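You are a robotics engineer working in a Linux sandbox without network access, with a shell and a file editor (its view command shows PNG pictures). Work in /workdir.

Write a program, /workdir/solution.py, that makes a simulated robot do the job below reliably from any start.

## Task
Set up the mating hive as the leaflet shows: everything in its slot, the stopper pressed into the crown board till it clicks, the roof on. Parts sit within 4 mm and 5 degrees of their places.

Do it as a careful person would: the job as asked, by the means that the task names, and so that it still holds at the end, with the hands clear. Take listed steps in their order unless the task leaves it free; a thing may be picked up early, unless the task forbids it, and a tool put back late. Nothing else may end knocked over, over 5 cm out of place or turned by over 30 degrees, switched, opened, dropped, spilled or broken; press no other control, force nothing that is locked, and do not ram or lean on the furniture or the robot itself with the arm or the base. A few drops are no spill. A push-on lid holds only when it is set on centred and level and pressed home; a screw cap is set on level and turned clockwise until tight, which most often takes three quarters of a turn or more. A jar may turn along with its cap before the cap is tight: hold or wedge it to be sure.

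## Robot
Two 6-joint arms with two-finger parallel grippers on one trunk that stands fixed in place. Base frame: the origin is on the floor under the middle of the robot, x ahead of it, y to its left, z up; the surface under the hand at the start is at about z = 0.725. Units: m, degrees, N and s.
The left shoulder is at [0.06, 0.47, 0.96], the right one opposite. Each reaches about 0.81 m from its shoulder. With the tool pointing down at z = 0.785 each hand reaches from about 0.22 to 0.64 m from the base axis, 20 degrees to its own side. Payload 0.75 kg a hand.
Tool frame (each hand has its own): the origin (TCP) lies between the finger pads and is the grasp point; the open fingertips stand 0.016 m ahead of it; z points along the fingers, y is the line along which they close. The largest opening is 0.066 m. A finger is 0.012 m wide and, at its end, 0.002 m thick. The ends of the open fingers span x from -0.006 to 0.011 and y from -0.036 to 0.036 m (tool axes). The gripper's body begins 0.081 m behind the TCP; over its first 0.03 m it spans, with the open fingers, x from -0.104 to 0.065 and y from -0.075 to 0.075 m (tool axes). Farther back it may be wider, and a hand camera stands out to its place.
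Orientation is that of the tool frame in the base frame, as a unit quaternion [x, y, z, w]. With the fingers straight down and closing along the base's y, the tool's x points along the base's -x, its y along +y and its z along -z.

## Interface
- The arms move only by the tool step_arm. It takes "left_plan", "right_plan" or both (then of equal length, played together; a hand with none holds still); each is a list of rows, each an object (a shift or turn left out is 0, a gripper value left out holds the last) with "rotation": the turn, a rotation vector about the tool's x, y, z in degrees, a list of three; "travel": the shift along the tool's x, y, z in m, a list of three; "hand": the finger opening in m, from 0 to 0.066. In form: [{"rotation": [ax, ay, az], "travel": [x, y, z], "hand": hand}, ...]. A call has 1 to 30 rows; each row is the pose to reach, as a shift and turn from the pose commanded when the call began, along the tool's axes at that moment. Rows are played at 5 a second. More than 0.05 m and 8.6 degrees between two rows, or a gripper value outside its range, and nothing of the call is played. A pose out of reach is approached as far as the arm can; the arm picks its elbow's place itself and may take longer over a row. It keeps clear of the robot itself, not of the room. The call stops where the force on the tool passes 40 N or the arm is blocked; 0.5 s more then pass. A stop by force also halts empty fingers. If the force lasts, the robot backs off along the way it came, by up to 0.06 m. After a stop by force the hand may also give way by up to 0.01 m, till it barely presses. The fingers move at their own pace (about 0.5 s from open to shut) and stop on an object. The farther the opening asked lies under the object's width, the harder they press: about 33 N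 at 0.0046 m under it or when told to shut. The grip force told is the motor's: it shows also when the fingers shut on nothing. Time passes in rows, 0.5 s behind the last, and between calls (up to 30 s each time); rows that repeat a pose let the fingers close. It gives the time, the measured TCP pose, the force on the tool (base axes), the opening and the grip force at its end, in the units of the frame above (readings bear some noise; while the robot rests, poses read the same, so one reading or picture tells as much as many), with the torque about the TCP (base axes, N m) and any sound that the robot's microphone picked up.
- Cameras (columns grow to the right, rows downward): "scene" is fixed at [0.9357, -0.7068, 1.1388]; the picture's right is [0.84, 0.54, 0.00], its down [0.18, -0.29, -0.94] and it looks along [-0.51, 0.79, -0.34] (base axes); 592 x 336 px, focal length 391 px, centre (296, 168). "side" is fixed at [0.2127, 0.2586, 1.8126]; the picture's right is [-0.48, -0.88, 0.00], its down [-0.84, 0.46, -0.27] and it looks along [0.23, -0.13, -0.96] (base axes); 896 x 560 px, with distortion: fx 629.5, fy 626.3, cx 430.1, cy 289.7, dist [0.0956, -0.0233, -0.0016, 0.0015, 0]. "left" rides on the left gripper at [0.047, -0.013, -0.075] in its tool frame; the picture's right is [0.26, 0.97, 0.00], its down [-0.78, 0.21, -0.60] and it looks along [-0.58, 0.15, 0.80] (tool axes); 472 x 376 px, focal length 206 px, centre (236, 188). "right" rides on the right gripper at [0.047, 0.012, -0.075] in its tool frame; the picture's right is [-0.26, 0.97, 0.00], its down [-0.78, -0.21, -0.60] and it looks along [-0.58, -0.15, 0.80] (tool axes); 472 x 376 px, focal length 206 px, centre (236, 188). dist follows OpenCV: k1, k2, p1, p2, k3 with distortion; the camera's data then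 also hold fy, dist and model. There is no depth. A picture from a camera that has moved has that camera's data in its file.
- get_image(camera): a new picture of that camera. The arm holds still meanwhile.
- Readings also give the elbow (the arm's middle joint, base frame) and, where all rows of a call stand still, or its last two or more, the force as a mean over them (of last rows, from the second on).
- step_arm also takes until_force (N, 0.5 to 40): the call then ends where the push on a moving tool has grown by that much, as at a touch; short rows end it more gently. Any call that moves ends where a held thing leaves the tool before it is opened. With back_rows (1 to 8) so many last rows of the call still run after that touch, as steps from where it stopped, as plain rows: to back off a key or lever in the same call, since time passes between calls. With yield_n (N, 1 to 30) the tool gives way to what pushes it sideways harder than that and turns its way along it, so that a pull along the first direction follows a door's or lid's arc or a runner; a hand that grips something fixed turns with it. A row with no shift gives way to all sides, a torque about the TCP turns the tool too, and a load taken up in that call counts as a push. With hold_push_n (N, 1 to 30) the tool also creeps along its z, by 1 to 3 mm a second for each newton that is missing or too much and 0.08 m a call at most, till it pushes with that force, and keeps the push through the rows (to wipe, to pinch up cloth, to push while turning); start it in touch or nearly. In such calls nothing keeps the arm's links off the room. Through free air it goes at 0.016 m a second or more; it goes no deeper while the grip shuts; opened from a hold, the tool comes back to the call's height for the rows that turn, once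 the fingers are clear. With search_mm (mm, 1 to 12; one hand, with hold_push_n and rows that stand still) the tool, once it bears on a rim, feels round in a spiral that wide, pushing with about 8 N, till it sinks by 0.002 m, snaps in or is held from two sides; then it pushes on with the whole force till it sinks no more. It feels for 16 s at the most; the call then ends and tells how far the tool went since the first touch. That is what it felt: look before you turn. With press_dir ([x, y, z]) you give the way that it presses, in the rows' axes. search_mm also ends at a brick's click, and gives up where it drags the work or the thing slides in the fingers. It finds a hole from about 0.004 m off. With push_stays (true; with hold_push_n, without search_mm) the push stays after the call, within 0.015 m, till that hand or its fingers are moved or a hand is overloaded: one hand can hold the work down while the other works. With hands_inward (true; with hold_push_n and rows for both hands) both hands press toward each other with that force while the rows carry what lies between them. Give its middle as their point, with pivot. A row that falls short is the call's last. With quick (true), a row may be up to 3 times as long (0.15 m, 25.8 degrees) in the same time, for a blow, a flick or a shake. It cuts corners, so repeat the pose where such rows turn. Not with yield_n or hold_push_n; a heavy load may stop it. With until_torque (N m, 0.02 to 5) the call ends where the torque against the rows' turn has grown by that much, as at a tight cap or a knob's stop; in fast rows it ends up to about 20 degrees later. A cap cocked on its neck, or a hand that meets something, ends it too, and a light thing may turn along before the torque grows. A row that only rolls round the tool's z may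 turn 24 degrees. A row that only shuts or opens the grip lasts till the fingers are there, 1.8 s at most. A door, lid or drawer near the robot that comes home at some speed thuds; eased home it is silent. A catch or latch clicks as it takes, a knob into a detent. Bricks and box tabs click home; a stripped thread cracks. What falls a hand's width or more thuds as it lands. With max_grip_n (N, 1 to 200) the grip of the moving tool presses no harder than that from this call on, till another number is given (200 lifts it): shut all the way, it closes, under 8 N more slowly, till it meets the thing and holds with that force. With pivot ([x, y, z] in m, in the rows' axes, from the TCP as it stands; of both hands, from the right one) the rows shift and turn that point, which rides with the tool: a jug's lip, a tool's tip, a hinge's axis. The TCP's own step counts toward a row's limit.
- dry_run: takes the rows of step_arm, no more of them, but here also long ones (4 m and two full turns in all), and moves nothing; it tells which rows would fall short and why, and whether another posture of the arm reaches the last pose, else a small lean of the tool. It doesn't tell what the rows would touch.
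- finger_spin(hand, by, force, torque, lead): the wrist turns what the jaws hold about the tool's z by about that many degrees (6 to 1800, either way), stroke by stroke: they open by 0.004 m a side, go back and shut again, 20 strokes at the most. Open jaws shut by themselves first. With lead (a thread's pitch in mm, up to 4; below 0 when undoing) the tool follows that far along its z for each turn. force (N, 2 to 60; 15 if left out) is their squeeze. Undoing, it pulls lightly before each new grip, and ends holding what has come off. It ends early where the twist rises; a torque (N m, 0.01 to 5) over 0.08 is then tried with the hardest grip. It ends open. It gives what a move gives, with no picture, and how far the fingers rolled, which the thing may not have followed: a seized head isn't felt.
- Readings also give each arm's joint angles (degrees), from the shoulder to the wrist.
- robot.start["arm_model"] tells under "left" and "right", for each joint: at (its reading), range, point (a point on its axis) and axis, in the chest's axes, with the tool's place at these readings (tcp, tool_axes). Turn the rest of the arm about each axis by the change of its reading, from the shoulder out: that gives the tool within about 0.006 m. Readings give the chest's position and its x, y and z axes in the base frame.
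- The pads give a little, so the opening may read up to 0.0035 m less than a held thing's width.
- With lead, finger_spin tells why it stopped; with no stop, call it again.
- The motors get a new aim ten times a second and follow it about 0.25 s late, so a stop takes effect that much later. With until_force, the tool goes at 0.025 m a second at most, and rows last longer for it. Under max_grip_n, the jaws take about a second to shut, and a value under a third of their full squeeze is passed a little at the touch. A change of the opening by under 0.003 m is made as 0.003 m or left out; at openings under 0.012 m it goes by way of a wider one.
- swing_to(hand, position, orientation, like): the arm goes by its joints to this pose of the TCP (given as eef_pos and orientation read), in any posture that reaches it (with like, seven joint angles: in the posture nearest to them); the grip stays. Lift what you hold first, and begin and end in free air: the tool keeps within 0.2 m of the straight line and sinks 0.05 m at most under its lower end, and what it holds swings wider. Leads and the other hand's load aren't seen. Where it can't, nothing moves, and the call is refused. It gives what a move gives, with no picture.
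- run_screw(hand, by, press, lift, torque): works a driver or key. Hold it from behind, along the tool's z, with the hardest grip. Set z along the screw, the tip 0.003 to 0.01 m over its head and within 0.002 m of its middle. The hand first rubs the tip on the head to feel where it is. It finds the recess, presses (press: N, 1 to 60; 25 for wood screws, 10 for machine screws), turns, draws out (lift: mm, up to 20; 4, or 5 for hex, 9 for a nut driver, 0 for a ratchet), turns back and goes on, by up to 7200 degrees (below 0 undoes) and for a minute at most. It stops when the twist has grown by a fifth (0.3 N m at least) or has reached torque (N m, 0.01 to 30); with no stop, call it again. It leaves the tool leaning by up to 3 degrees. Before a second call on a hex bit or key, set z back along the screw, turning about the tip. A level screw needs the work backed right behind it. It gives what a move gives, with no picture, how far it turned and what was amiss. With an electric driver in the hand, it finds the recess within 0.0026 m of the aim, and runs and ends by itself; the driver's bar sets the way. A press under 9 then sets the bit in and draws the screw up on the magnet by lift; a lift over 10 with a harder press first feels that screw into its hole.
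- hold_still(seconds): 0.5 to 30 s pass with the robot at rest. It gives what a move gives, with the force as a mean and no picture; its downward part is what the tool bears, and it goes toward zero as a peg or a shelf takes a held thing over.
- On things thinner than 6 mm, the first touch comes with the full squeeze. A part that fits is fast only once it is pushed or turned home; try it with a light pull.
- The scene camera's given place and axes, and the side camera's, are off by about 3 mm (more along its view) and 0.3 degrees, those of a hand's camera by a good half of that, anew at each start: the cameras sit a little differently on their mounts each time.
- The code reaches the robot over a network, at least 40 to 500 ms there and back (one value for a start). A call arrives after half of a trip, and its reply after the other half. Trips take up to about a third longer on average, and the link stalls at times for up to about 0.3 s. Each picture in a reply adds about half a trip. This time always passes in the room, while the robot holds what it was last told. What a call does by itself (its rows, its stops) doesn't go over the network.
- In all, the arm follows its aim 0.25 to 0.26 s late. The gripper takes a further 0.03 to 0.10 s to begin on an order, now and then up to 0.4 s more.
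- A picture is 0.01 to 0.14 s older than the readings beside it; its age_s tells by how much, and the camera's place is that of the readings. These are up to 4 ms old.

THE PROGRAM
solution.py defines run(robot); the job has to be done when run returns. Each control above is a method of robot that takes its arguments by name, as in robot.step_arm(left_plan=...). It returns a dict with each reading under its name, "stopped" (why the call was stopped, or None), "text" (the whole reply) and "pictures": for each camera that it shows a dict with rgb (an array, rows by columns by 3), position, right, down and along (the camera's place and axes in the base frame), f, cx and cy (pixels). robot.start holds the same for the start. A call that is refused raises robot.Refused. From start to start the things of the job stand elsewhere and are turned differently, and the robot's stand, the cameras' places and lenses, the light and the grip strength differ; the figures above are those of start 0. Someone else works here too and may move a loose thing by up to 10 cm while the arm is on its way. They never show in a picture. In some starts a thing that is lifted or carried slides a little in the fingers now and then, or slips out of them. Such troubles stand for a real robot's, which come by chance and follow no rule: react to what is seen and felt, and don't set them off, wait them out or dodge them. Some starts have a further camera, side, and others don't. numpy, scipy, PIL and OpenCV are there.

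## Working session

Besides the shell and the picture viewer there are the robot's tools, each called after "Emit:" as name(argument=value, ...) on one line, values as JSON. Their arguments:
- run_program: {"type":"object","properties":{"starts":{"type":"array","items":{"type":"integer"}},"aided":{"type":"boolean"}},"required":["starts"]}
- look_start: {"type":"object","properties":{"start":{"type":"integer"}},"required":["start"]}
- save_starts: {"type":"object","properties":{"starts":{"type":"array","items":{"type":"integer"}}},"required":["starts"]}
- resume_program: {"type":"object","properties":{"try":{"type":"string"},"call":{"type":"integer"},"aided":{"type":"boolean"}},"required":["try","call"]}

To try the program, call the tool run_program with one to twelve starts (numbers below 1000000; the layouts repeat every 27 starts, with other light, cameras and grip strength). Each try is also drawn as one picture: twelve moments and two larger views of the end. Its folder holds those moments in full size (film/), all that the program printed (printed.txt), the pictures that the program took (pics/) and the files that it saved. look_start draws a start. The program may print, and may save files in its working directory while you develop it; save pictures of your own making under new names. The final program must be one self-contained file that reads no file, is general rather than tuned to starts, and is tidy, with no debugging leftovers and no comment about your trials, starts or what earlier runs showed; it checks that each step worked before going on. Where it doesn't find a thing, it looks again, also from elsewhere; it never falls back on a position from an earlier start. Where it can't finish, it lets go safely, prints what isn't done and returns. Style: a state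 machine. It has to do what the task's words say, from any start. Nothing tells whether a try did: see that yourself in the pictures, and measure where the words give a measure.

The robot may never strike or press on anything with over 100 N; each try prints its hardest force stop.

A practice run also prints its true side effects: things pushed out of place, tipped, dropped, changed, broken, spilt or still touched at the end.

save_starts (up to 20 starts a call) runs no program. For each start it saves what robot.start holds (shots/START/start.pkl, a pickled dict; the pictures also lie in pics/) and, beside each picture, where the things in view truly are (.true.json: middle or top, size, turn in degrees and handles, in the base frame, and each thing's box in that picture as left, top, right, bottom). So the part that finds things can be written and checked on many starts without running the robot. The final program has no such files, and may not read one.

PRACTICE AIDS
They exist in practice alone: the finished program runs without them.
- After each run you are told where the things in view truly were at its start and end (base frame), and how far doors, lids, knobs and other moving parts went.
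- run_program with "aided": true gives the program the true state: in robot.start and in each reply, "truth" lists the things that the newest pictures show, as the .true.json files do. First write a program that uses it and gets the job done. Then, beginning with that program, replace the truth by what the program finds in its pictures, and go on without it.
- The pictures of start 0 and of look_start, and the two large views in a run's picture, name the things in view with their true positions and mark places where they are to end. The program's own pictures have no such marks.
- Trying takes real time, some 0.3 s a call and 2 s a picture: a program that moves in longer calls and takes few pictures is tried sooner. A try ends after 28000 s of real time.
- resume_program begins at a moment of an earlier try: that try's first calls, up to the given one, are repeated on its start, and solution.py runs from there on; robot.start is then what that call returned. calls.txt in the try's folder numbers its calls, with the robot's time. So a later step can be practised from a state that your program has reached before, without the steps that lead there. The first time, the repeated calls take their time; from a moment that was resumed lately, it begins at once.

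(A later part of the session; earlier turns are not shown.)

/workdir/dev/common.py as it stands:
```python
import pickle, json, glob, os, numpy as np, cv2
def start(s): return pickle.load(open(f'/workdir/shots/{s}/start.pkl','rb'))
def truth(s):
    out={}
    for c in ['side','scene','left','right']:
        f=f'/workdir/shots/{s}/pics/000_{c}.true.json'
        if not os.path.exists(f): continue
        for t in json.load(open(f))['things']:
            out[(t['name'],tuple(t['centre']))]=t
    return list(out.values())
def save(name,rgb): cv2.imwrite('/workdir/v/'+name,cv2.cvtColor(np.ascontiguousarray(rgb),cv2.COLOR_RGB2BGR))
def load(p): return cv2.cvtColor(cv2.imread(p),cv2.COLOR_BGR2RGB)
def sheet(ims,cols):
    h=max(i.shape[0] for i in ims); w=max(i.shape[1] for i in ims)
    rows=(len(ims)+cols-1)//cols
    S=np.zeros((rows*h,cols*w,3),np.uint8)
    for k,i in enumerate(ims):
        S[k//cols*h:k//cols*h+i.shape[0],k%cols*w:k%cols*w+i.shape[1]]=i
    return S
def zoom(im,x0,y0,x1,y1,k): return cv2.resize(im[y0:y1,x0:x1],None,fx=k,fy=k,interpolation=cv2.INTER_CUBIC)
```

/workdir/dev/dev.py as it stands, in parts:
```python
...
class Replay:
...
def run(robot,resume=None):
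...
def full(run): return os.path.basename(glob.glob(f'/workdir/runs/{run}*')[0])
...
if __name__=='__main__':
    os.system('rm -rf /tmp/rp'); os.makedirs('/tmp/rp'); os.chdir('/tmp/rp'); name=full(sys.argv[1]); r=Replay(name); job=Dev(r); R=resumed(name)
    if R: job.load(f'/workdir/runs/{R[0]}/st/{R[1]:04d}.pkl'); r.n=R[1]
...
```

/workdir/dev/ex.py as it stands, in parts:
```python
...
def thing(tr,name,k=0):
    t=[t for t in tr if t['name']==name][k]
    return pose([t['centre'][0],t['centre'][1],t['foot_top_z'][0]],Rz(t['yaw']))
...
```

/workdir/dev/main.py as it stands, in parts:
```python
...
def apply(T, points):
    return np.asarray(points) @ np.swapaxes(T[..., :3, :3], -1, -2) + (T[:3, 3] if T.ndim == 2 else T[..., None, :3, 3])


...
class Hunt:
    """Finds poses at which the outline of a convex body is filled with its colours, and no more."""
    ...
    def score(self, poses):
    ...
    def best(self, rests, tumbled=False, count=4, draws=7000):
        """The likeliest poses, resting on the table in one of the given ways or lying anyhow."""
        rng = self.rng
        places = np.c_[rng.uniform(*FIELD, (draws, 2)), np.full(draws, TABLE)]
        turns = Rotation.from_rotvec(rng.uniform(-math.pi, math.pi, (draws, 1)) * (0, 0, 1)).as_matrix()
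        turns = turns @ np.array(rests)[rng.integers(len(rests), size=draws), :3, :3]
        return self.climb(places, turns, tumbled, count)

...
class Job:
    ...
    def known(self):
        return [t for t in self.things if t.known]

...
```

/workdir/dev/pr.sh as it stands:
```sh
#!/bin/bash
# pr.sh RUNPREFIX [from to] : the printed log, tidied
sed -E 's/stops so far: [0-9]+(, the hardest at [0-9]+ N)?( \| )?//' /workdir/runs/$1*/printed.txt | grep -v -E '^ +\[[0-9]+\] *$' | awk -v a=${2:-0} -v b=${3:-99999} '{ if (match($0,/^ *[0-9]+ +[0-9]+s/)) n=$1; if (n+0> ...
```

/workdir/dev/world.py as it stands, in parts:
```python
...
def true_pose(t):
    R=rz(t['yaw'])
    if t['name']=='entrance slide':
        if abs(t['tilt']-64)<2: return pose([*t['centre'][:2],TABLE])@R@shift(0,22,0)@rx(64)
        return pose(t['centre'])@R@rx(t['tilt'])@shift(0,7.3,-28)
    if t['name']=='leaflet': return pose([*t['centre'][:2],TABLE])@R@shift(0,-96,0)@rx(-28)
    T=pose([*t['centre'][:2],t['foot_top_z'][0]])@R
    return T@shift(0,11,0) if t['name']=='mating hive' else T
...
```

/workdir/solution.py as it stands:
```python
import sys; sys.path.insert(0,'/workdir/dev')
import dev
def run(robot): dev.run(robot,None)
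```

```bash
cd /workdir/dev; ls ../runs/025_start2 | head -20; ./pr.sh 025_start2 0 999 170 | head -150
```

```text
calls.txt
film
film.png
log.pkl
ov
pics
printed.txt
snaps.pkl
solution.py
st
   3     4s spot mating hive 1 True 0.54/465 [0.46 0.13 0.78] 0.4s hive[-2. -7.  0.] y-2 t0/0
   3     4s spot crown board 1 True 0.66/163 [0.5  0.47 0.74] 0.2s board[  9. -10.   0.] y-2 t0/0
   5    11s match l hive 0.58/267 board 0.66/188  0.2s hive[-1. -8.  0.] y-0 t0/0 board[-2. -7.  0.] y+1 t0/0
   7    16s match l hive 0.54/282 board 0.65/156  0.2s hive[-3. -5.  0.] y-0 t0/0 board[-2. -5.  0.] y+0 t0/0
   9    24s match l hive 0.60/315 board 0.67/92  0.2s hive[-2. -4.  0.] y-0 t0/0 board[-1. -4.  0.] y+0 t0/0
   9    24s spot hive roof 1 True 0.65/167 [0.28 0.41 0.76] 0.3s roof[-2. -4. -0.] y-0 t0/0
   9    24s spot fondant feeder 1 True 0.71/72 [0.31 0.09 0.77] 0.1s feeder[-0. -3.  0.] y+1 t0/0
  13    33s match r hive 0.57/162 feeder 0.53/6  0.2s hive[ 1. -2.  0.] y+0 t0/0 roof[-1. -3. -0.] y+0 t0/0
  13    33s spot frame holder 1 True 0.49/135 [ 0.47 -0.12  0.74] 1.4s holder[ 2. -2.  0.] y+0 t0/0
  15    39s match r hive 0.55/84 roof 0.73/50 holder 0.53/87 board 0.68/13 feeder 0.51/37 exclud 0.38/24 fr1 0.75/59 fr2 0.68/62 fr3 0.63/65 fr4 0.48/64  0.7s hive[-2. -4
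  17    45s match r hive 0.50/94 roof 0.54/28 holder 0.49/107 board 0.69/8 feeder 0.67/55 exclud 0.42/34 fr1 0.80/77 fr2 0.82/80 fr3 0.84/80 fr4 0.73/77  0.7s hive[-2. -5
  19    52s match r hive 0.82/32 holder 0.50/108 exclud 0.15/5 fr1 0.75/80 fr2 0.72/38 fr3 0.61/28 fr4 0.37/7  0.3s hive[ 0. -3.  0.] y-0 t0/0 roof[ 1. -7. -0.] y-0 t0/0
  20    57s spot leaflet 8 True 0.60/202 [0.69 0.14 0.86] 1.0s 
  20    57s spot slide holder 8 True 0.72/176 [ 0.31 -0.15  0.74] 1.4s holder[3. 1. 0.] y+0 t0/0
  20    57s spot entrance slide 8 True 0.48/39 [ 0.44 -0.2   0.73] 4.5s slide[ 141. -185.    5.] y-3 t90/64
  20    57s spot stopper 8 True 0.65/68 [ 0.32 -0.24  0.74] 0.9s stoppe[2. 0. 0.] y+82 t0/0
  20    57s ALL hive[ 1. -1.  0.] y+0 t0/0 roof[ 1. -6. -0.] y+0 t0/0 board[-1. -3.  0.] y+1 t0/0 feeder[ 1. -1.  0.] y+0 t0/0 holder[ 2. -0.  0.] y+0 t0/0 slide[ 141. -1
Trouble: no way to take the entrance slide
  22    90s match r hive 0.64/13 leafle 0.65/11 holder 0.58/133 holder 0.34/15 stoppe 0.63/44 exclud 0.67/104 fr1 0.80/172 fr2 0.83/139 fr3 0.80/113 fr4 0.55/79  0.6s hiv
  24    95s match r hive 0.39/31 leafle 0.42/119 holder 0.52/171 holder 0.69/112 exclud 0.53/69 fr1 0.51/39 fr2 0.54/49 fr3 0.72/103 fr4 0.66/72  0.6s hive[1. 1. 0.] y-1 
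  24    95s spot entrance slide 2 True 0.59/37 [ 0.3  -0.01  0.73] 2.1s slide[3. 1. 5.] y-6 t89/64
Pushing the entrance slide to where it is easier to take
  27   119s match l holder 0.50/11 feeder 0.78/111 slide 0.24/120  0.2s holder[-0.  1.  0.] y+0 t0/0 feeder[-1.  1.  0.] y+0 t0/0
  30   125s match l slide 0.36/167  0.1s slide[ 1. -4. 14.] y-5 t83/64
  35   135s    lower True [ 0.3 -0.4  0.1] miss 0.6 F [ 0.1 -0.1  0.7]
  42   152s match l hive 0.65/287 roof 0.65/119 leafle 0.67/37 holder 0.44/248 board 0.67/46 feeder 0.74/124 holder 0.60/70 fr1 0.38/50 fr2 0.80/203 fr3 0.63/129  0.8s hi
  44   157s match l hive 0.56/168 roof 0.41/3 leafle 0.27/99 holder 0.63/204 feeder 0.70/49 holder 0.74/95 exclud 0.38/38 fr1 0.33/53 fr2 0.39/59 fr3 0.68/28 fr4 0.57/82 
  44   157s spot entrance slide 2 True 0.51/126 [ 0.32 -0.02  0.73] 3.7s slide[-2.  0.  2.] y+0 t64/64
Taking the entrance slide
  44   157s take right entrance slide tilt 26 q [ 55.  40.  96.  34.  25. -57.] w 50.0
  47   172s match r hive 0.54/168 holder 0.58/204 feeder 0.67/108 slide 0.41/137 fr1 0.63/132 fr2 0.73/165 fr3 0.79/30  0.6s hive[-2.  1.  0.] y+0 t0/0 holder[-0.  0.  0.
  49   176s match r slide 0.58/158  0.1s slide[-1.  1.  1.] y-1 t65/64
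  51   181s    lower True [-1.1 -0.1  0.1] miss 1.1 F [-2.  -2.8  1.9]
  52   183s    width 48.8
  55   187s match r slide 0.73/137  0.1s slide[0. 1. 1.] y+0 t65/64
Passing it to the other hand
  56   192s take left entrance slide tilt 64 q [ -42.   23.   76.  -65.   66. -116.] w 16.0
  59   199s match lr slide 0.61/180  0.1s slide[1. 1. 1.] y+1 t50/49
  63   204s match lr slide 0.63/169  0.1s slide[0. 1. 2.] y+1 t50/49
  66   212s    lower True [-0.5  0.3 -0.7] miss 0.8 F [ 4.6 -4.3  1. ]
  69   219s    width 14.9
  70   219s match l slide 0.47/62  0.1s slide[-1. -1. -0.] y-1 t49/49
  77   245s match lr slide 0.52/94 hive 0.60/809 | off [ -6.5 -23.2  56.4] [-2.7  1.1  0.2]  0.3s slide[ 0.  2. -0.] y+0 t3/4 hive[-0.  2.  0.] y+0 t0/0
  80   249s match lr slide 0.54/92 hive 0.62/822 | off [ -0.7 -27.8  59.4] [-1.5  0.2  0.1]  0.3s slide[-0.  2.  1.] y+0 t1/1 hive[-0.  2.  0.] y-0 t0/0
  85   260s    lower True [ 0.8 -1.2  0.6] miss 1.5 F [-1.3  1.3  1.4]
  87   260s match lr slide 0.43/85 hive 0.56/775 | off [ 1.2 -2.7 37.5] [ 0.7 -0.   0.1]  0.3s slide[0. 3. 0.] y+0 t1/1 hive[-0.  2.  0.] y-0 t0/0
  90   267s    lower True [ 0.3 -0.2 -0.1] miss 0.4 F [-1.8  2.9 -0.7]
  92   267s match lr slide 0.31/66 hive 0.57/639 | off [ 0.2  0.5 34.6] [0.  0.  0.1]  0.4s slide[-1.  3. -0.] y+0 t0/0 hive[-0.  2.  0.] y+0 t0/0
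  93   270s    lower True [ 0.7 -0.3 -0.1] miss 0.9 F [-0.6 -0.2  3.2]
  95   270s match lr slide 0.29/67 hive 0.59/606 | off [ 0.2  0.6 27.6] [ 0.1 -0.2  0.3]  0.3s slide[-1.  2. -1.] y+0 t0/0 hive[-1.  2.  0.] y+0 t0/0
  99   280s    lower True [-0.6  0.7 -0.6] miss 1.1 F [0.5 0.4 0.7]
 101   280s match lr slide 0.30/63 hive 0.57/613 | off [-1.2  1.7 -0.3] [ 2.1 -0.   0. ]  0.3s slide[ 1.  2. -1.] y+0 t2/1 hive[0. 2. 0.] y-0 t0/0
 109   294s match lr slide 0.44/96 hive 0.62/810 | off [-0.2  0.7 -0.3] [ 1.3 -0.8  0. ]  0.3s slide[ 1.  2. -0.] y+0 t2/0 hive[-0.  2.  0.] y+0 t0/0
Taking the queen excluder
 109   294s take right queen excluder tilt 45 q [ 52.  24. 121. -82.  36. -57.] w 4.0
 112   305s match r holder 0.56/249 holder 0.74/107 stoppe 0.67/29 exclud 0.60/98 fr1 0.76/181 fr2 0.78/180 fr3 0.78/169 fr4 0.67/114  0.5s holder[ 1. -0.  0.] y+0 t0/0 h
 115   311s match r exclud 0.62/102 holder 0.50/172  0.2s exclud[ 0. -1. -1.] y+0 t4/2 holder[ 1. -1.  0.] y+0 t0/0
 119   320s    lower True [ 0.3  0.9 -0. ] miss 1.0 F [-0.3 -0.2  0.8]
 120   321s    width 2.9
 123   326s match r exclud 0.62/88  0.1s exclud[ 1. -1. -3.] y+0 t4/3
Passing it to the other hand
 126   343s take left queen excluder tilt 28 q [ -53.   13.   66.   -3.   74. -132.] w 4.0
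 131   360s match lr exclud 0.53/136  0.1s exclud[ 2. -1. -4.] y+1 t21/20
 135   366s match lr exclud 0.47/180  0.1s exclud[ 1. -1. -3.] y+1 t20/20
 139   375s    lower True [ 0.1 -0.  -0.5] miss 0.3 F [-1.3  2.3 -1.3]
 142   382s    width 2.9
 143   382s match l exclud 0.50/64  0.0s exclud[ 1. -1. -3.] y+0 t20/20
 149   403s match lr exclud 0.45/140 hive 0.59/911 | off [ -1.5   2.5 129.9] [ 0.  -0.5 -0. ]  0.4s exclud[-1. -2.  1.] y+0 t0/1 hive[-1. -2.  0.] y+0 t0/0
 153   412s    lower True [-0.9  2.3 -4.4] miss 3.8 F [-0.3 -0.1  0.1]
 155   412s match lr exclud 0.42/138 hive 0.59/831 | off [ -3.   -0.9 104.6] [-0.1  0.4  0.1]  0.4s exclud[-1. -1.  1.] y+0 t0/1 hive[-1. -2.  0.] y+0 t0/0
 161   420s match lr exclud 0.42/138 hive 0.58/833 | off [ -1.5  -1.  105.7] [-0.2  0.2 -0.1]  0.4s exclud[-0. -2.  1.] y+0 t0/1 hive[-2. -2.  0.] y+0 t0/0
 166   431s    lower True [-0.4 -0.3  0.8] miss 0.7 F [-0.7  0.5  0.9]
 168   431s match lr exclud 0.44/134 hive 0.58/820 | off [  0.4  -0.3 103.3] [ 0.2  0.1 -0.2]  0.4s exclud[-1. -1.  1.] y+0 t0/1 hive[-2. -2.  0.] y+0 t0/0
 170   436s    lower True [-0.6 -0.1  0.9] miss 0.7 F [-0.3  0.6  0.7]
 172   436s match lr exclud 0.44/130 hive 0.58/786 | off [-0.2 -0.7 97.1] [-0.1  0.2  0.1]  0.4s exclud[-1. -2.  1.] y+0 t0/1 hive[-2. -2.  0.] y+0 t0/0
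 178   451s    lower True [-0.6 -0.4  0.4] miss 0.7 F [-3.   2.9  3.4]
 180   451s match lr exclud 0.31/62 hive 0.52/505 | off [-0.1 -0.6  1.1] [0.  0.1 0. ]  0.3s exclud[-2. -2.  1.] y+0 t0/1 hive[-2. -2.  0.] y+0 t0/0
 187   464s match lr exclud 0.30/123 hive 0.58/818 | off [-0.6 -0.2  0.6] [0.2 0.  0. ]  0.4s exclud[-2. -1.  1.] y+0 t0/0 hive[-2. -2.  0.] y+0 t0/0
Taking the fondant feeder
 187   464s take left fondant feeder tilt 20 q [-62.  25. 107.  25.  36. -66.] w 8.0
 190   475s match l hive 0.65/283 feeder 0.79/228 slide 0.55/43 exclud 0.41/29 fr1 0.53/38  0.4s hive[-1. -1.  0.] y+0 t0/0 feeder[-1. -2.  0.] y+1 t0/0
 193   480s match l feeder 0.78/225  0.1s feeder[-1. -2.  0.] y+1 t0/0
 195   486s    lower True [0.7 0.8 0.2] miss 1.1 F [-1.1  1.9  2.1]
 196   487s    width 7.6
 199   492s match l feeder 0.70/165  0.1s feeder[-1. -2. -0.] y+1 t1/0
 203   504s match lr feeder 0.43/248 hive 0.49/276 | off [ -0.6   0.6 124.4] [ 0.   0.1 -0. ]  0.3s feeder[ 1. -1. -0.] y+0 t0/0 hive[-0. -2.  0.] y+0 t0/0
 204   508s    lower True [ 0.1 -0.7 -1.4] miss 1.1 F [-0.8  0.5 -2.5]
 206   508s match lr feeder 0.45/235 hive 0.49/270 | off [  0.2  -0.5 107.2] [-0.2  0.3 -0.3]  0.4s feeder[ 1. -1.  1.] y+1 t0/1 hive[ 0. -2.  0.] y+0 t0/0
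 210   517s    lower True [ 0.8 -0.8  0.4] miss 1.8 F [ 7.5 -5.9 -4. ]
 212   517s match lr feeder 0.47/219 hive 0.50/269 | off [  1.2   1.2 103.3] [ 0.3 -0.3  0. ]  0.4s feeder[ 1. -1. -0.] y+0 t0/0 hive[ 0. -2.  0.] y+0 t0/0
 218   529s    lower True [ 0.2  0.5 -0.6] miss 1.0 F [-1.4  1.2 -2.5]
 220   529s match lr feeder 0.46/206 hive 0.52/277 | off [-0.5  0.3 95.6] [0.  0.1 0.3]  0.4s feeder[ 1. -2.  0.] y+0 t0/0 hive[ 0. -2.  0.] y+0 t0/0
 226   541s    lower True [ 0.1 -0.2  0.3] miss 0.6 F [ 0.7  1.  -2.7]
 228   541s match lr feeder 0.47/202 hive 0.50/284 | off [ 0.   0.2 91.2] [ 0.1 -0.   0.2]  0.4s feeder[ 2. -2.  1.] y+0 t0/0 hive[ 1. -2.  0.] y+0 t0/0
 229   544s    lower True [-0.5 -0.  -0.3] miss 0.7 F [-3.6  2.8 -2.7]
 231   544s match lr feeder 0.48/192 hive 0.51/296 | off [-0.3 -0.7 83.3] [-0.  -0.2  0.2]  0.3s feeder[ 1. -2. -0.] y+0 t0/0 hive[ 1. -2.  0.] y+0 t0/0
 238   560s    lower True [-0.3 -0.1  0.6] miss 0.5 F [-0.1  0.2 -1.4]
 240   560s match lr feeder 0.69/108 hive 0.51/359 | off [-0.1  0.5  1.1] [ 0.2  0.2 -0.3]  0.3s feeder[ 1. -1.  1.] y+0 t0/0 hive[ 0. -1.  0.] y+0 t0/0
 247   572s match lr feeder 0.74/241 hive 0.59/645 | off [-0.4 -0.2  0.3] [-0.2 -0.  -0.4]  0.5s feeder[ 1. -1.  1.] y-0 t0/0 hive[ 1. -1.  0.] y+0 t0/0
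Taking the comb frame 1
 247   572s take left comb frame 1 tilt 30 q [-60.  58.  45.  29.  63. 111.] w 18.0
 250   585s match l hive 0.62/273 holder 0.44/100 feeder 0.79/114 holder 0.69/84 slide 0.49/44 exclud 0.79/47 fr1 0.81/246 fr2 0.65/115 fr3 0.69/185 fr4 0.72/180  0.8s hi
 253   591s match l fr1 0.50/97 holder 0.43/96  0.2s fr1[ 1. -2.  1.] y+0 t2/0 holder[ 1. -0.  0.] y+0 t0/0
 257   600s    lower True [0.1 0.1 1.3] miss 0.5 F [ 0.7 -1.2  0.8]
 258   601s    width 17.1
 261   606s match l fr1 0.50/99  0.1s fr1[ 2.  0. -1.] y+1 t2/0
Trouble: no free way for the left arm
 262   606s match l fr1 0.50/102  0.1s fr1[ 2.  0. -2.] y+1 t2/0
Trouble: no free way for the left arm
 263   606s match l fr1 0.50/100  0.1s fr1[ 2.  0. -4.] y+1 t3/0
Trouble: no free way for the left arm
 264   606s match l fr1 0.50/101  0.1s fr1[ 2.  1. -4.] y+1 t3/0
Trouble: no free way for the left arm
 266   612s match l fr1 0.51/103  0.1s fr1[ 2.  0. -3.] y+1 t3/0
Trouble: no free way for the left arm
 267   612s match l fr1 0.49/103  0.1s fr1[ 2.  0. -3.] y+1 t3/0
Trouble: no free way for the left arm
 268   612s match l fr1 0.49/103  0.1s fr1[ 2.  0. -4.] y+1 t3/0
Trouble: no free way for the left arm
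 269   612s match l fr1 0.50/102  0.1s fr1[ 2.  1. -5.] y+1 t3/0
Trouble: no free way for the left arm
 270   612s match l fr1 0.50/102  0.1s fr1[ 2.  1. -5.] y+1 t4/0
Trouble: no free way for the left arm
 271   612s match l fr1 0.50/102  0.1s fr1[ 1.  1. -6.] y+1 t4/0
Trouble: no free way for the left arm
Not done: comb frame 1, comb frame 2, comb frame 3, comb frame 4, crown board, stopper, hive roof
Trouble: no free way for the left arm
 271   612s END placed ['slide', 'exclud', 'feeder'] real 451s
```

```bash
cd /workdir/dev; cat world.py p3.py
```

```text
import sys; sys.path.insert(0,'/workdir/dev')
from scipy.spatial import ConvexHull
from main import *
from common import truth, start, save, sheet
import time
np.set_printoptions(precision=2,suppress=True,linewidth=200)
NAMES={'mating hive':HIVE,'fondant feeder':FEEDER,'comb frame':FRAME,'queen excluder':EXCLUDER,'crown board':CROWN,'hive roof':ROOF,'stopper':STOPPER,'slide holder':HOLDER,'frame holder':RACK,'entrance slide':SLIDE,'leaflet':LEAFLET}
def true_pose(t):
    R=rz(t['yaw'])
    if t['name']=='entrance slide':
        if abs(t['tilt']-64)<2: return pose([*t['centre'][:2],TABLE])@R@shift(0,22,0)@rx(64)
        return pose(t['centre'])@R@rx(t['tilt'])@shift(0,7.3,-28)
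    if t['name']=='leaflet': return pose([*t['centre'][:2],TABLE])@R@shift(0,-96,0)@rx(-28)
    T=pose([*t['centre'][:2],t['foot_top_z'][0]])@R
    return T@shift(0,11,0) if t['name']=='mating hive' else T
class FakeRobot:
    def __init__(s,k): s.start=start(k)
def layout(k):
    tr={}
    for kk in (k+27,k):
        if kk<40:
            for t in truth(kk):
                if t['name'] in NAMES and not any(np.linalg.norm(np.subtract(t['centre'],u['centre']))<.015 for u in tr.get(t['name'],[])): tr.setdefault(t['name'],[]).append(t)
    return tr
def true_world(k):
    B=Belief(); r=FakeRobot(k); arms=[Arm(s,r,B,None) for s in('left','right')]
    hive=make_hive(); parts=make_parts(); things=[hive,*parts,Thing('frame holder',RACK),Thing('slide holder',HOLDER),Thing('leaflet',LEAFLET)]
    tr=layout(k)
    for t in things:
        n=t.name if not t.name.startswith('comb') else 'comb frame'
        if tr.get(n): t.T=true_pose(tr[n].pop(0)); t.known=True
    P=Planner(arms,hive,things,np.random.default_rng(0)); P.ground=np.vstack([apply(t.world,t.shape.hull)[:,:2] for t in things if t.known]); return P,parts
def topmap(P,extra=(),k=430):
    im=np.full((int(.75*k),int(1.3*k),3),60,np.uint8)
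    def px(p): return np.stack([(.65-p[...,1])*k,(.85-p[...,0])*k],-1).astype(np.int32)
    col={'mating':(230,200,60),'entran':(255,60,60),'queen ':(60,200,90),'fondan':(240,240,240),'comb f':(250,230,180),'crown ':(200,160,110),'stoppe':(255,160,60),'hive r':(60,150,160),'frame ':(130,90,60),'slide ':(170,120,80),'leafle':(200,200,200)}
    for t in sorted([t for t in P.things if t.known],key=lambda t:t.centre()[2]):
        for c in t.boxes().corners(): cv2.fillConvexPoly(im,cv2.convexHull(px(c)),col[t.name[:6]])
    for B in extra:
        for c in B.corners(): cv2.polylines(im,[cv2.convexHull(px(c))],True,(255,0,255),1)
    for a in P.arms: cv2.circle(im,tuple(map(int,px(a.shoulder))),int(.58*k),(100,100,255),1)
    return im
from world import *
ims=[]
for k in map(int,sys.argv[1:]):
    P,parts=true_world(k); parts=[p for p in parts if p.known]; t0=time.time(); extra=[]; out=[]; st=0
    for i,p in enumerate(parts):
        for _ in range(4):
            pl=P.plan(p)
            if not st or pl.cost>11 and _<3:
                st+=1; c=P.station(parts[i:])
                if c: extra+=[HIVE_BLOCK.moved(P.hive.T)]; P.hive.T=c[3][-1]; out.append('[drag%s%d]'%(c[1].name[0],len(c[3]))); pl=P.plan(p)
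            if pl.push:
                out.append('[push%s %.1f]'%(pl.arm.name[0],pl.cost)); extra+=[p.boxes(),gripper(0).moved(pl.push[1])]; p.T=pl.push[2]@inv(pl.push[1])@pose(-.014*rz(pl.push[0])[:3,0])@p.T
            else: break
        if not i: ims.append(topmap(P,extra,380)); cv2.putText(ims[-1],str(k),(5,20),0,.7,(255,255,255),2)
        out.append('%4.1f%s'%(pl.cost,pl.arm.name[0] if pl.arm else '?')); p.known=False
    print('%2d'%k,' '.join(out),'%.1fs'%(time.time()-t0),flush=True)
save('a%s.png'%sys.argv[1],sheet(ims,3))
```

```bash
cd /workdir/dev; cat > s1.py <<'EOF'
from dev import *
from common import save, sheet
name=full(sys.argv[1]); os.system('rm -rf /tmp/rp'); os.makedirs('/tmp/rp'); os.chdir('/tmp/rp')
class D(Dev):
    def spot(s,thing,pictures):
        if thing is s.slide:
            others=[t for t in s.known() if t is not thing]
            h=Hunt(pictures,thing.shape.hull,thing.shape.materials,others,s.rng)
            ims=[]
            for p,like in h.views[:8]:
                ims+= [p.rgb, np.repeat(((like[1:-1,1:-1]+.4)*255).clip(0,255).astype(np.uint8)[...,None],3,2)]
            save('s1.png',sheet(ims,4))
            u=[u for u in s.robot.truth if u['name']=='entrance slide']; print(u)
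            for T in h.best(thing.rests)+h.best(thing.rests,True,2): print(apply(T,thing.shape.middle).round(3),h.score(T[None]))
            if u: print('true',h.score(true_pose(u[0])[None]))
            raise SystemExit
        return super().spot(thing,pictures)
D(Replay(name)).run()
EOF
python3 s1.py 025_start2 | tail -12; cat common.py | head -30
```

```text
  17    45s match r hive 0.50/94 roof 0.54/28 holder 0.49/107 board 0.69/8 feeder 0.67/55 exclud 0.42/34 fr1 0.80/77 fr2 0.82/80 fr3 0.84/80 fr4 0.73/77  0.6s hive[-2. -5.  0.] y-0 t0/0 roof[ 1. -7. -0.] y-0 t0/0
  19    52s match r hive 0.82/32 holder 0.50/108 exclud 0.15/5 fr1 0.75/80 fr2 0.72/38 fr3 0.61/28 fr4 0.37/7  0.3s hive[ 0. -3.  0.] y-0 t0/0 roof[ 1. -7. -0.] y-0 t0/0
  20    57s spot leaflet 8 True 0.60/202 [0.69 0.14 0.86] 0.9s 
  20    57s spot slide holder 8 True 0.72/176 [ 0.31 -0.15  0.74] 1.2s holder[3. 1. 0.] y+0 t0/0
[{'name': 'entrance slide', 'centre': [0.295, -0.013, 0.73], 'size': [0.05, 0.022, 0.056], 'yaw': -178.0, 'tilt': 64, 'foot_top_z': [0.708, 0.753]}]
[ 0.32 -0.13  0.74] [1.17]
[ 0.32 -0.17  0.73] [1.14]
[ 0.3  -0.01  0.73] [1.08]
[ 0.43 -0.2   0.74] [1.08]
[ 0.32 -0.14  0.75] [1.25]
[ 0.33 -0.13  0.76] [1.21]
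true [0.83]
import pickle, json, glob, os, numpy as np, cv2
def start(s): return pickle.load(open(f'/workdir/shots/{s}/start.pkl','rb'))
def truth(s):
    out={}
    for c in ['side','scene','left','right']:
        f=f'/workdir/shots/{s}/pics/000_{c}.true.json'
        if not os.path.exists(f): continue
        for t in json.load(open(f))['things']:
            out[(t['name'],tuple(t['centre']))]=t
    return list(out.values())
def save(name,rgb): cv2.imwrite('/workdir/v/'+name,cv2.cvtColor(np.ascontiguousarray(rgb),cv2.COLOR_RGB2BGR))
def load(p): return cv2.cvtColor(cv2.imread(p),cv2.COLOR_BGR2RGB)
def sheet(ims,cols):
    h=max(i.shape[0] for i in ims); w=max(i.shape[1] for i in ims)
    rows=(len(ims)+cols-1)//cols
    S=np.zeros((rows*h,cols*w,3),np.uint8)
    for k,i in enumerate(ims):
        S[k//cols*h:k//cols*h+i.shape[0],k%cols*w:k%cols*w+i.shape[1]]=i
    return S
def zoom(im,x0,y0,x1,y1,k): return cv2.resize(im[y0:y1,x0:x1],None,fx=k,fy=k,interpolation=cv2.INTER_CUBIC)
```

View /workdir/v/s1.png

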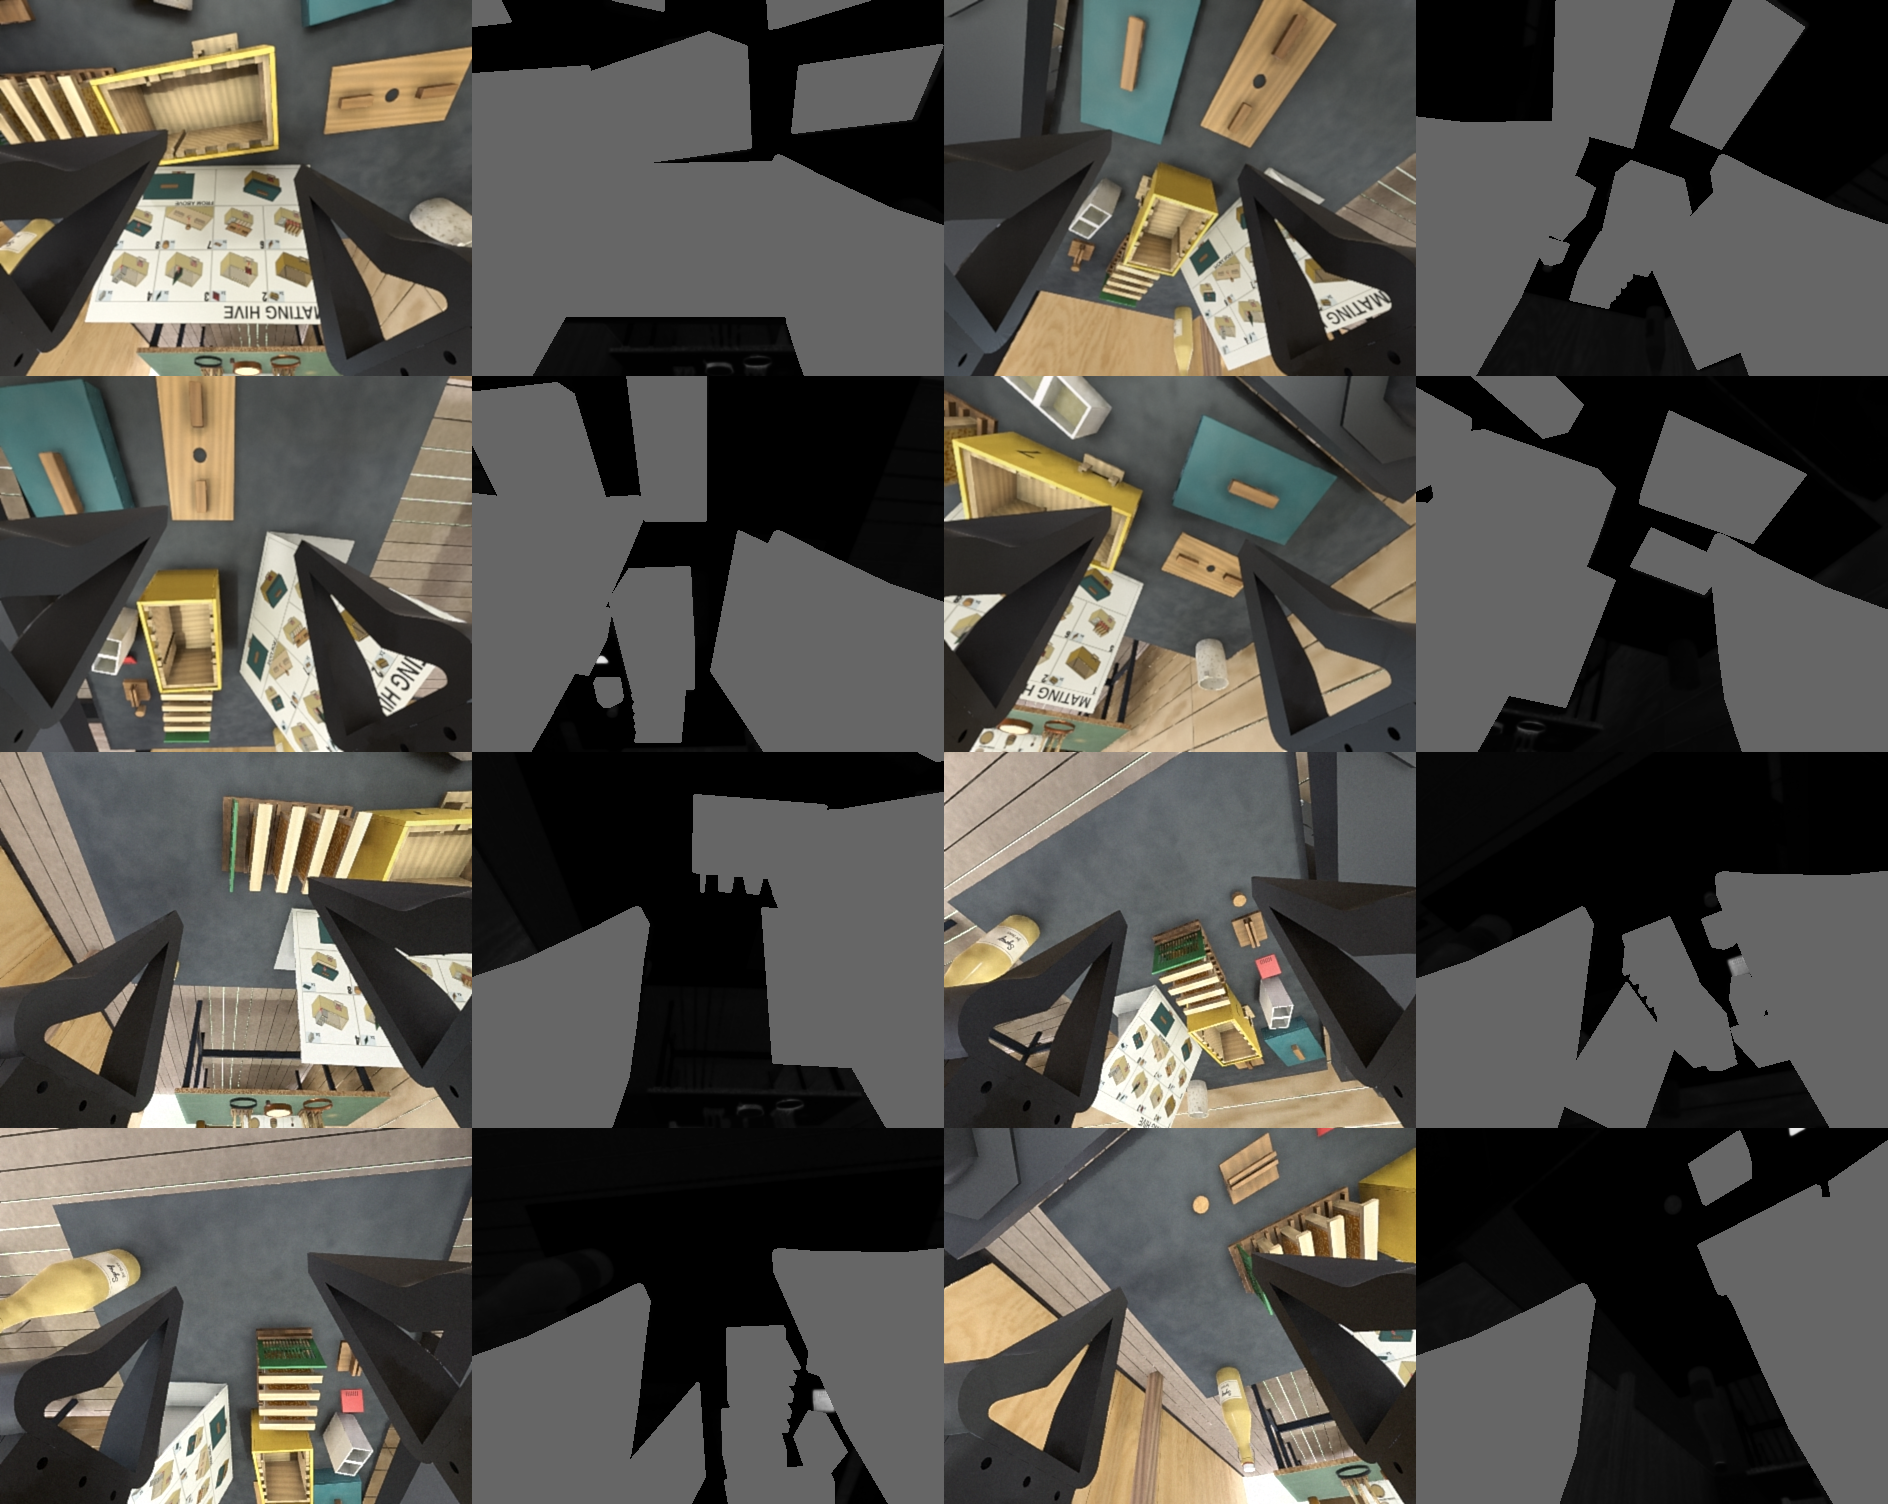

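```bash
cd /workdir/dev; ./pr.sh 025_start5 0 999 190 | head -50; ./pr.sh 025_start4 0 60 190 | grep -v ' match '
```

```text
   3     4s spot mating hive 1 True 0.71/359 [0.5  0.04 0.78] 0.4s hive[-3. -6.  0.] y+1 t0/0
   3     4s spot hive roof 1 True 0.70/174 [0.39 0.33 0.76] 0.2s roof[-6. -5. -0.] y+1 t0/0
   3     4s spot crown board 1 True 0.68/108 [0.61 0.42 0.74] 0.1s board[-7. -4.  0.] y+1 t0/0
   5     9s match l hive 0.66/166 roof 0.64/160 board 0.73/142  0.2s hive[-3. -7.  0.] y+0 t0/0 roof[-2. -5. -0.] y-0 t0/0
   7    13s match l hive 0.51/220 roof 0.48/109 board 0.79/205  0.2s hive[-4. -7.  0.] y-0 t0/0 roof[-1. -5. -0.] y-0 t0/0
   9    19s match l hive 0.70/164 roof 0.75/186 board 0.76/109  0.2s hive[-5. -7.  0.] y+0 t0/0 roof[-3. -6. -0.] y-1 t0/0
  13    27s match r hive 0.65/250 roof 0.61/4  0.2s hive[ 2. -0.  0.] y+1 t0/0 roof[-1. -1. -0.] y+1 t0/0
  13    27s spot frame holder 1 True 0.42/116 [ 0.58 -0.24  0.74] 1.8s holder[ 6. -1.  0.] y+1 t0/0
  13    27s spot fondant feeder 1 True 0.72/94 [ 0.43 -0.13  0.77] 0.2s feeder[ 4. -1.  0.] y+0 t0/0
  15    33s match r hive 0.59/104 roof 0.77/70 holder 0.56/67 board 0.70/27 feeder 0.71/49 exclud 0.40/4 fr1 0.59/69 fr2 0.56/64 fr3 0.56/52 fr4 0.61/35  0.7s hive[2. 1. 0.] y+1 t0/0 roof[-0
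  17    37s match r hive 0.53/137 roof 0.73/57 holder 0.53/73 board 0.63/35 feeder 0.74/68 exclud 0.65/55 fr1 0.75/85 fr2 0.78/88 fr3 0.66/93 fr4 0.52/97  0.7s hive[2. 1. 0.] y+1 t0/0 roof[-
  19    44s match r hive 0.70/101 holder 0.56/80 feeder 0.75/66 exclud 0.43/17 fr3 0.68/63 fr4 0.80/71  0.4s hive[2. 3. 0.] y+1 t0/0 roof[-0.  1. -0.] y+0 t0/0
  20    48s spot leaflet 8 False  [0.   0.   0.15] 1.1s 
  20    48s spot slide holder 8 True 0.77/253 [ 0.41 -0.25  0.74] 1.3s holder[3. 1. 0.] y+0 t0/0
  20    48s spot entrance slide 8 True 0.40/63 [ 0.62 -0.03  0.73] 4.3s slide[3. 3. 1.] y+2 t63/64
  20    48s spot stopper 8 True 0.72/73 [ 0.46 -0.36  0.74] 0.7s stoppe[4. 1. 0.] y+80 t0/0
  22    59s match l hive 0.68/271 roof 0.75/249 holder 0.63/16 board 0.71/88 feeder 0.64/55 holder 0.58/6 exclud 0.42/15 fr1 0.69/60 fr2 0.76/55 fr3 0.77/56 fr4 0.71/58  1.8s hive[3. 1. 0.] 
  24    65s match l hive 0.58/317 holder 0.43/14 board 0.75/34 feeder 0.69/17 slide 0.31/27 stoppe 0.35/6 fr1 0.50/15 fr2 0.57/4  0.5s hive[2. 1. 0.] y+1 t0/0 roof[ 1.  1. -0.] y+0 t0/0
  26    70s match l roof 0.26/43 board 0.73/171  0.2s hive[2. 1. 0.] y+1 t0/0 roof[ 1.  1. -0.] y+0 t0/0
  28    74s match l roof 0.61/91 board 0.54/79  0.2s hive[2. 1. 0.] y+1 t0/0 roof[ 0.  0. -0.] y+0 t0/0
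  31    82s match r hive 0.67/312 roof 0.60/27 holder 0.67/125 board 0.70/70 feeder 0.73/77 holder 0.70/138 stoppe 0.69/49 exclud 0.47/31 fr2 0.21/4 fr3 0.69/22 fr4 0.67/74  0.8s hive[2. 1. 
  33    87s match r hive 0.59/275 roof 0.00/2 holder 0.58/72 slide 0.39/61 exclud 0.58/6 fr1 0.68/96 fr2 0.78/41 fr3 0.84/43 fr4 0.73/28  0.6s hive[2. 1. 0.] y+1 t0/0 roof[ 0.  1. -0.] y+0 t
  35    92s match r holder 0.58/113 exclud 0.70/75 fr3 0.78/14 fr4 0.81/122  0.3s hive[2. 2. 0.] y+1 t0/0 roof[ 0.  1. -0.] y+0 t0/0
  37    96s match r stoppe 0.62/19  0.1s hive[2. 2. 0.] y+1 t0/0 roof[ 0.  1. -0.] y+0 t0/0
  38   100s spot leaflet 8 True 0.54/327 [0.78 0.06 0.86] 0.9s 
  38   100s ALL hive[3. 2. 0.] y+1 t0/0 roof[ 1.  1. -0.] y+0 t0/0 board[0. 2. 0.] y+1 t0/0 feeder[3. 2. 0.] y-0 t0/0 holder[4. 1. 0.] y+0 t0/0 slide[4. 2. 1.] y+2 t63/64 stoppe[5. 1. 0.] y+
Sliding the hive within reach
  38   100s take left mating hive tilt 0 q [ -47.   57.   44.    0.   78. -138.] w 14.0
  40   113s match l hive 0.64/423  0.2s hive[3. 1. 0.] y+1 t0/0 feeder[3. 2. 0.] y-0 t0/0
  43   117s match l hive 0.54/309  0.1s hive[3. 1. 0.] y+1 t0/0
  45   121s    lower True [ 0.5 -0.4  1.4] miss 0.8 F [ 0.5 -1.1  2.1]
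  46   122s    width 13.7
  48   126s match l hive 0.46/190  0.2s hive[ 2.  2. -0.] y+1 t0/0
  50   129s match l hive 0.52/197  0.2s hive[ 3.  2. -0.] y+0 t0/0
  52   133s match l hive 0.49/200  0.2s hive[ 4.  1. -1.] y+0 t0/0
  60   147s match l hive 0.68/621  0.2s hive[3. 0. 0.] y+0 t0/0
Trouble: no way to take the entrance slide
  63   155s match l hive 0.74/263 leafle 0.72/159 holder 0.78/36 feeder 0.76/23 holder 0.07/1 fr1 0.77/69 fr2 0.79/28 fr3 0.68/16 fr4 0.60/5  0.4s hive[1. 1. 0.] y+0 t0/0 roof[ 1.  1. -0.] y
  66   165s match r hive 0.75/253 roof 0.50/5 leafle 0.59/224 holder 0.35/34 board 0.60/9 fr1 0.61/65 fr2 0.72/40  0.4s hive[1. 1. 0.] y+0 t0/0 roof[ 1. -2. -0.] y-0 t0/0
  66   165s spot entrance slide 2 True 0.57/103 [ 0.62 -0.03  0.73] 2.4s slide[ 2.  2. -0.] y+0 t64/64
Trouble: no way to take the entrance slide
  68   173s match r hive 0.76/316 roof 0.30/16 leafle 0.61/176 holder 0.48/89 fr1 0.65/103 fr2 0.74/109 fr3 0.73/60  0.5s hive[2. 1. 0.] y-0 t0/0 roof[-4. -4. -0.] y+2 t0/0
  71   182s match l hive 0.75/325 leafle 0.46/105 holder 0.71/38 fr1 0.79/197 fr2 0.80/140 fr3 0.86/119 fr4 0.83/104  1.0s hive[2. 0. 0.] y+0 t0/0 roof[-4. -4. -0.] y+2 t0/0
  71   182s spot entrance slide 2 True 0.58/71 [ 0.62 -0.03  0.73] 2.4s slide[ 3.  1. -1.] y-0 t64/64
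Trouble: no way to take the entrance slide
  73   190s match l hive 0.75/313 leafle 0.49/108 holder 0.71/37 fr1 0.79/196 fr2 0.83/139 fr3 0.88/113 fr4 0.84/101  1.0s hive[2. 0. 0.] y+0 t0/0 roof[-4. -4. -0.] y+2 t0/0
  75   196s match r hive 0.76/262 leafle 0.65/176 holder 0.64/246 board 0.66/103 feeder 0.85/43 fr1 0.71/64 fr2 0.68/163 fr3 0.66/148 fr4 0.66/36  0.6s hive[2. 0. 0.] y+0 t0/0 roof[-4. -4. -
  75   196s spot entrance slide 2 True 0.60/70 [ 0.62 -0.03  0.73] 2.4s slide[ 3.  2. -2.] y+0 t64/64
Trouble: no way to take the entrance slide
  77   204s match l hive 0.74/313 leafle 0.47/108 holder 0.66/37 fr1 0.76/196 fr2 0.78/139 fr3 0.86/115 fr4 0.82/101  1.0s hive[2. 0. 0.] y+0 t0/0 roof[-4. -4. -0.] y+2 t0/0
   3     4s spot crown board 1 True 0.66/156 [0.55 0.34 0.74] 0.2s board[-5. -5.  0.] y-0 t0/0
   5    10s spot hive roof 1 True 0.58/193 [0.31 0.35 0.76] 0.1s roof[-7. -1. -0.] y+0 t0/0
   9    22s spot mating hive 1 True 0.66/367 [0.38 0.04 0.78] 0.5s hive[-12.  -4.   0.] y-0 t0/0
  13    31s spot frame holder 1 True 0.49/146 [ 0.46 -0.24  0.74] 1.9s holder[10. -4.  0.] y+4 t0/0
  20    54s spot leaflet 8 True 0.64/338 [ 0.66 -0.03  0.86] 1.0s 
  20    54s spot fondant feeder 8 True 0.63/87 [ 0.26 -0.14  0.77] 1.0s feeder[2. 3. 0.] y+1 t0/0
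  20    54s spot slide holder 8 True 0.57/175 [ 0.27 -0.29  0.74] 1.3s holder[5. 4. 0.] y+1 t0/0
  20    54s spot entrance slide 8 True 0.42/16 [0.47 0.41 0.72] 4.6s slide[237. 678. -18.] y+39 t90/81
  20    54s spot stopper 8 True 0.73/80 [ 0.43 -0.42  0.74] 0.7s stoppe[7. 7. 0.] y-72 t0/0
  20    54s ALL hive[1. 4. 0.] y+1 t0/0 roof[-4.  3. -0.] y+1 t0/0 holder[5. 5. 0.] y+1 t0/0 board[-5.  8.  0.] y+1 t0/0 feeder[2. 2. 0.] y+1 t0/0 holder[5. 3. 0.] y+1 t0/0 slide[237. 678. -
Sliding the hive within reach
  20    54s take left mating hive tilt 0 q [-57.  43.  71.   0.  65.  16.] w 14.0
  29    88s    lower True [ 0.6 -0.3  1.1] miss 0.8 F [-0.1  0.2  1.9]
  30    90s    width 13.8
Trouble: no way to take the entrance slide
  46   127s spot entrance slide 2 True 0.49/16 [0.53 0.45 0.72] 2.2s slide[297. 716. -16.] y+38 t90/81
Trouble: no way to take the entrance slide
  50   140s spot entrance slide 2 True 0.50/27 [0.53 0.45 0.72] 2.7s slide[295. 716. -17.] y+38 t87/81
```

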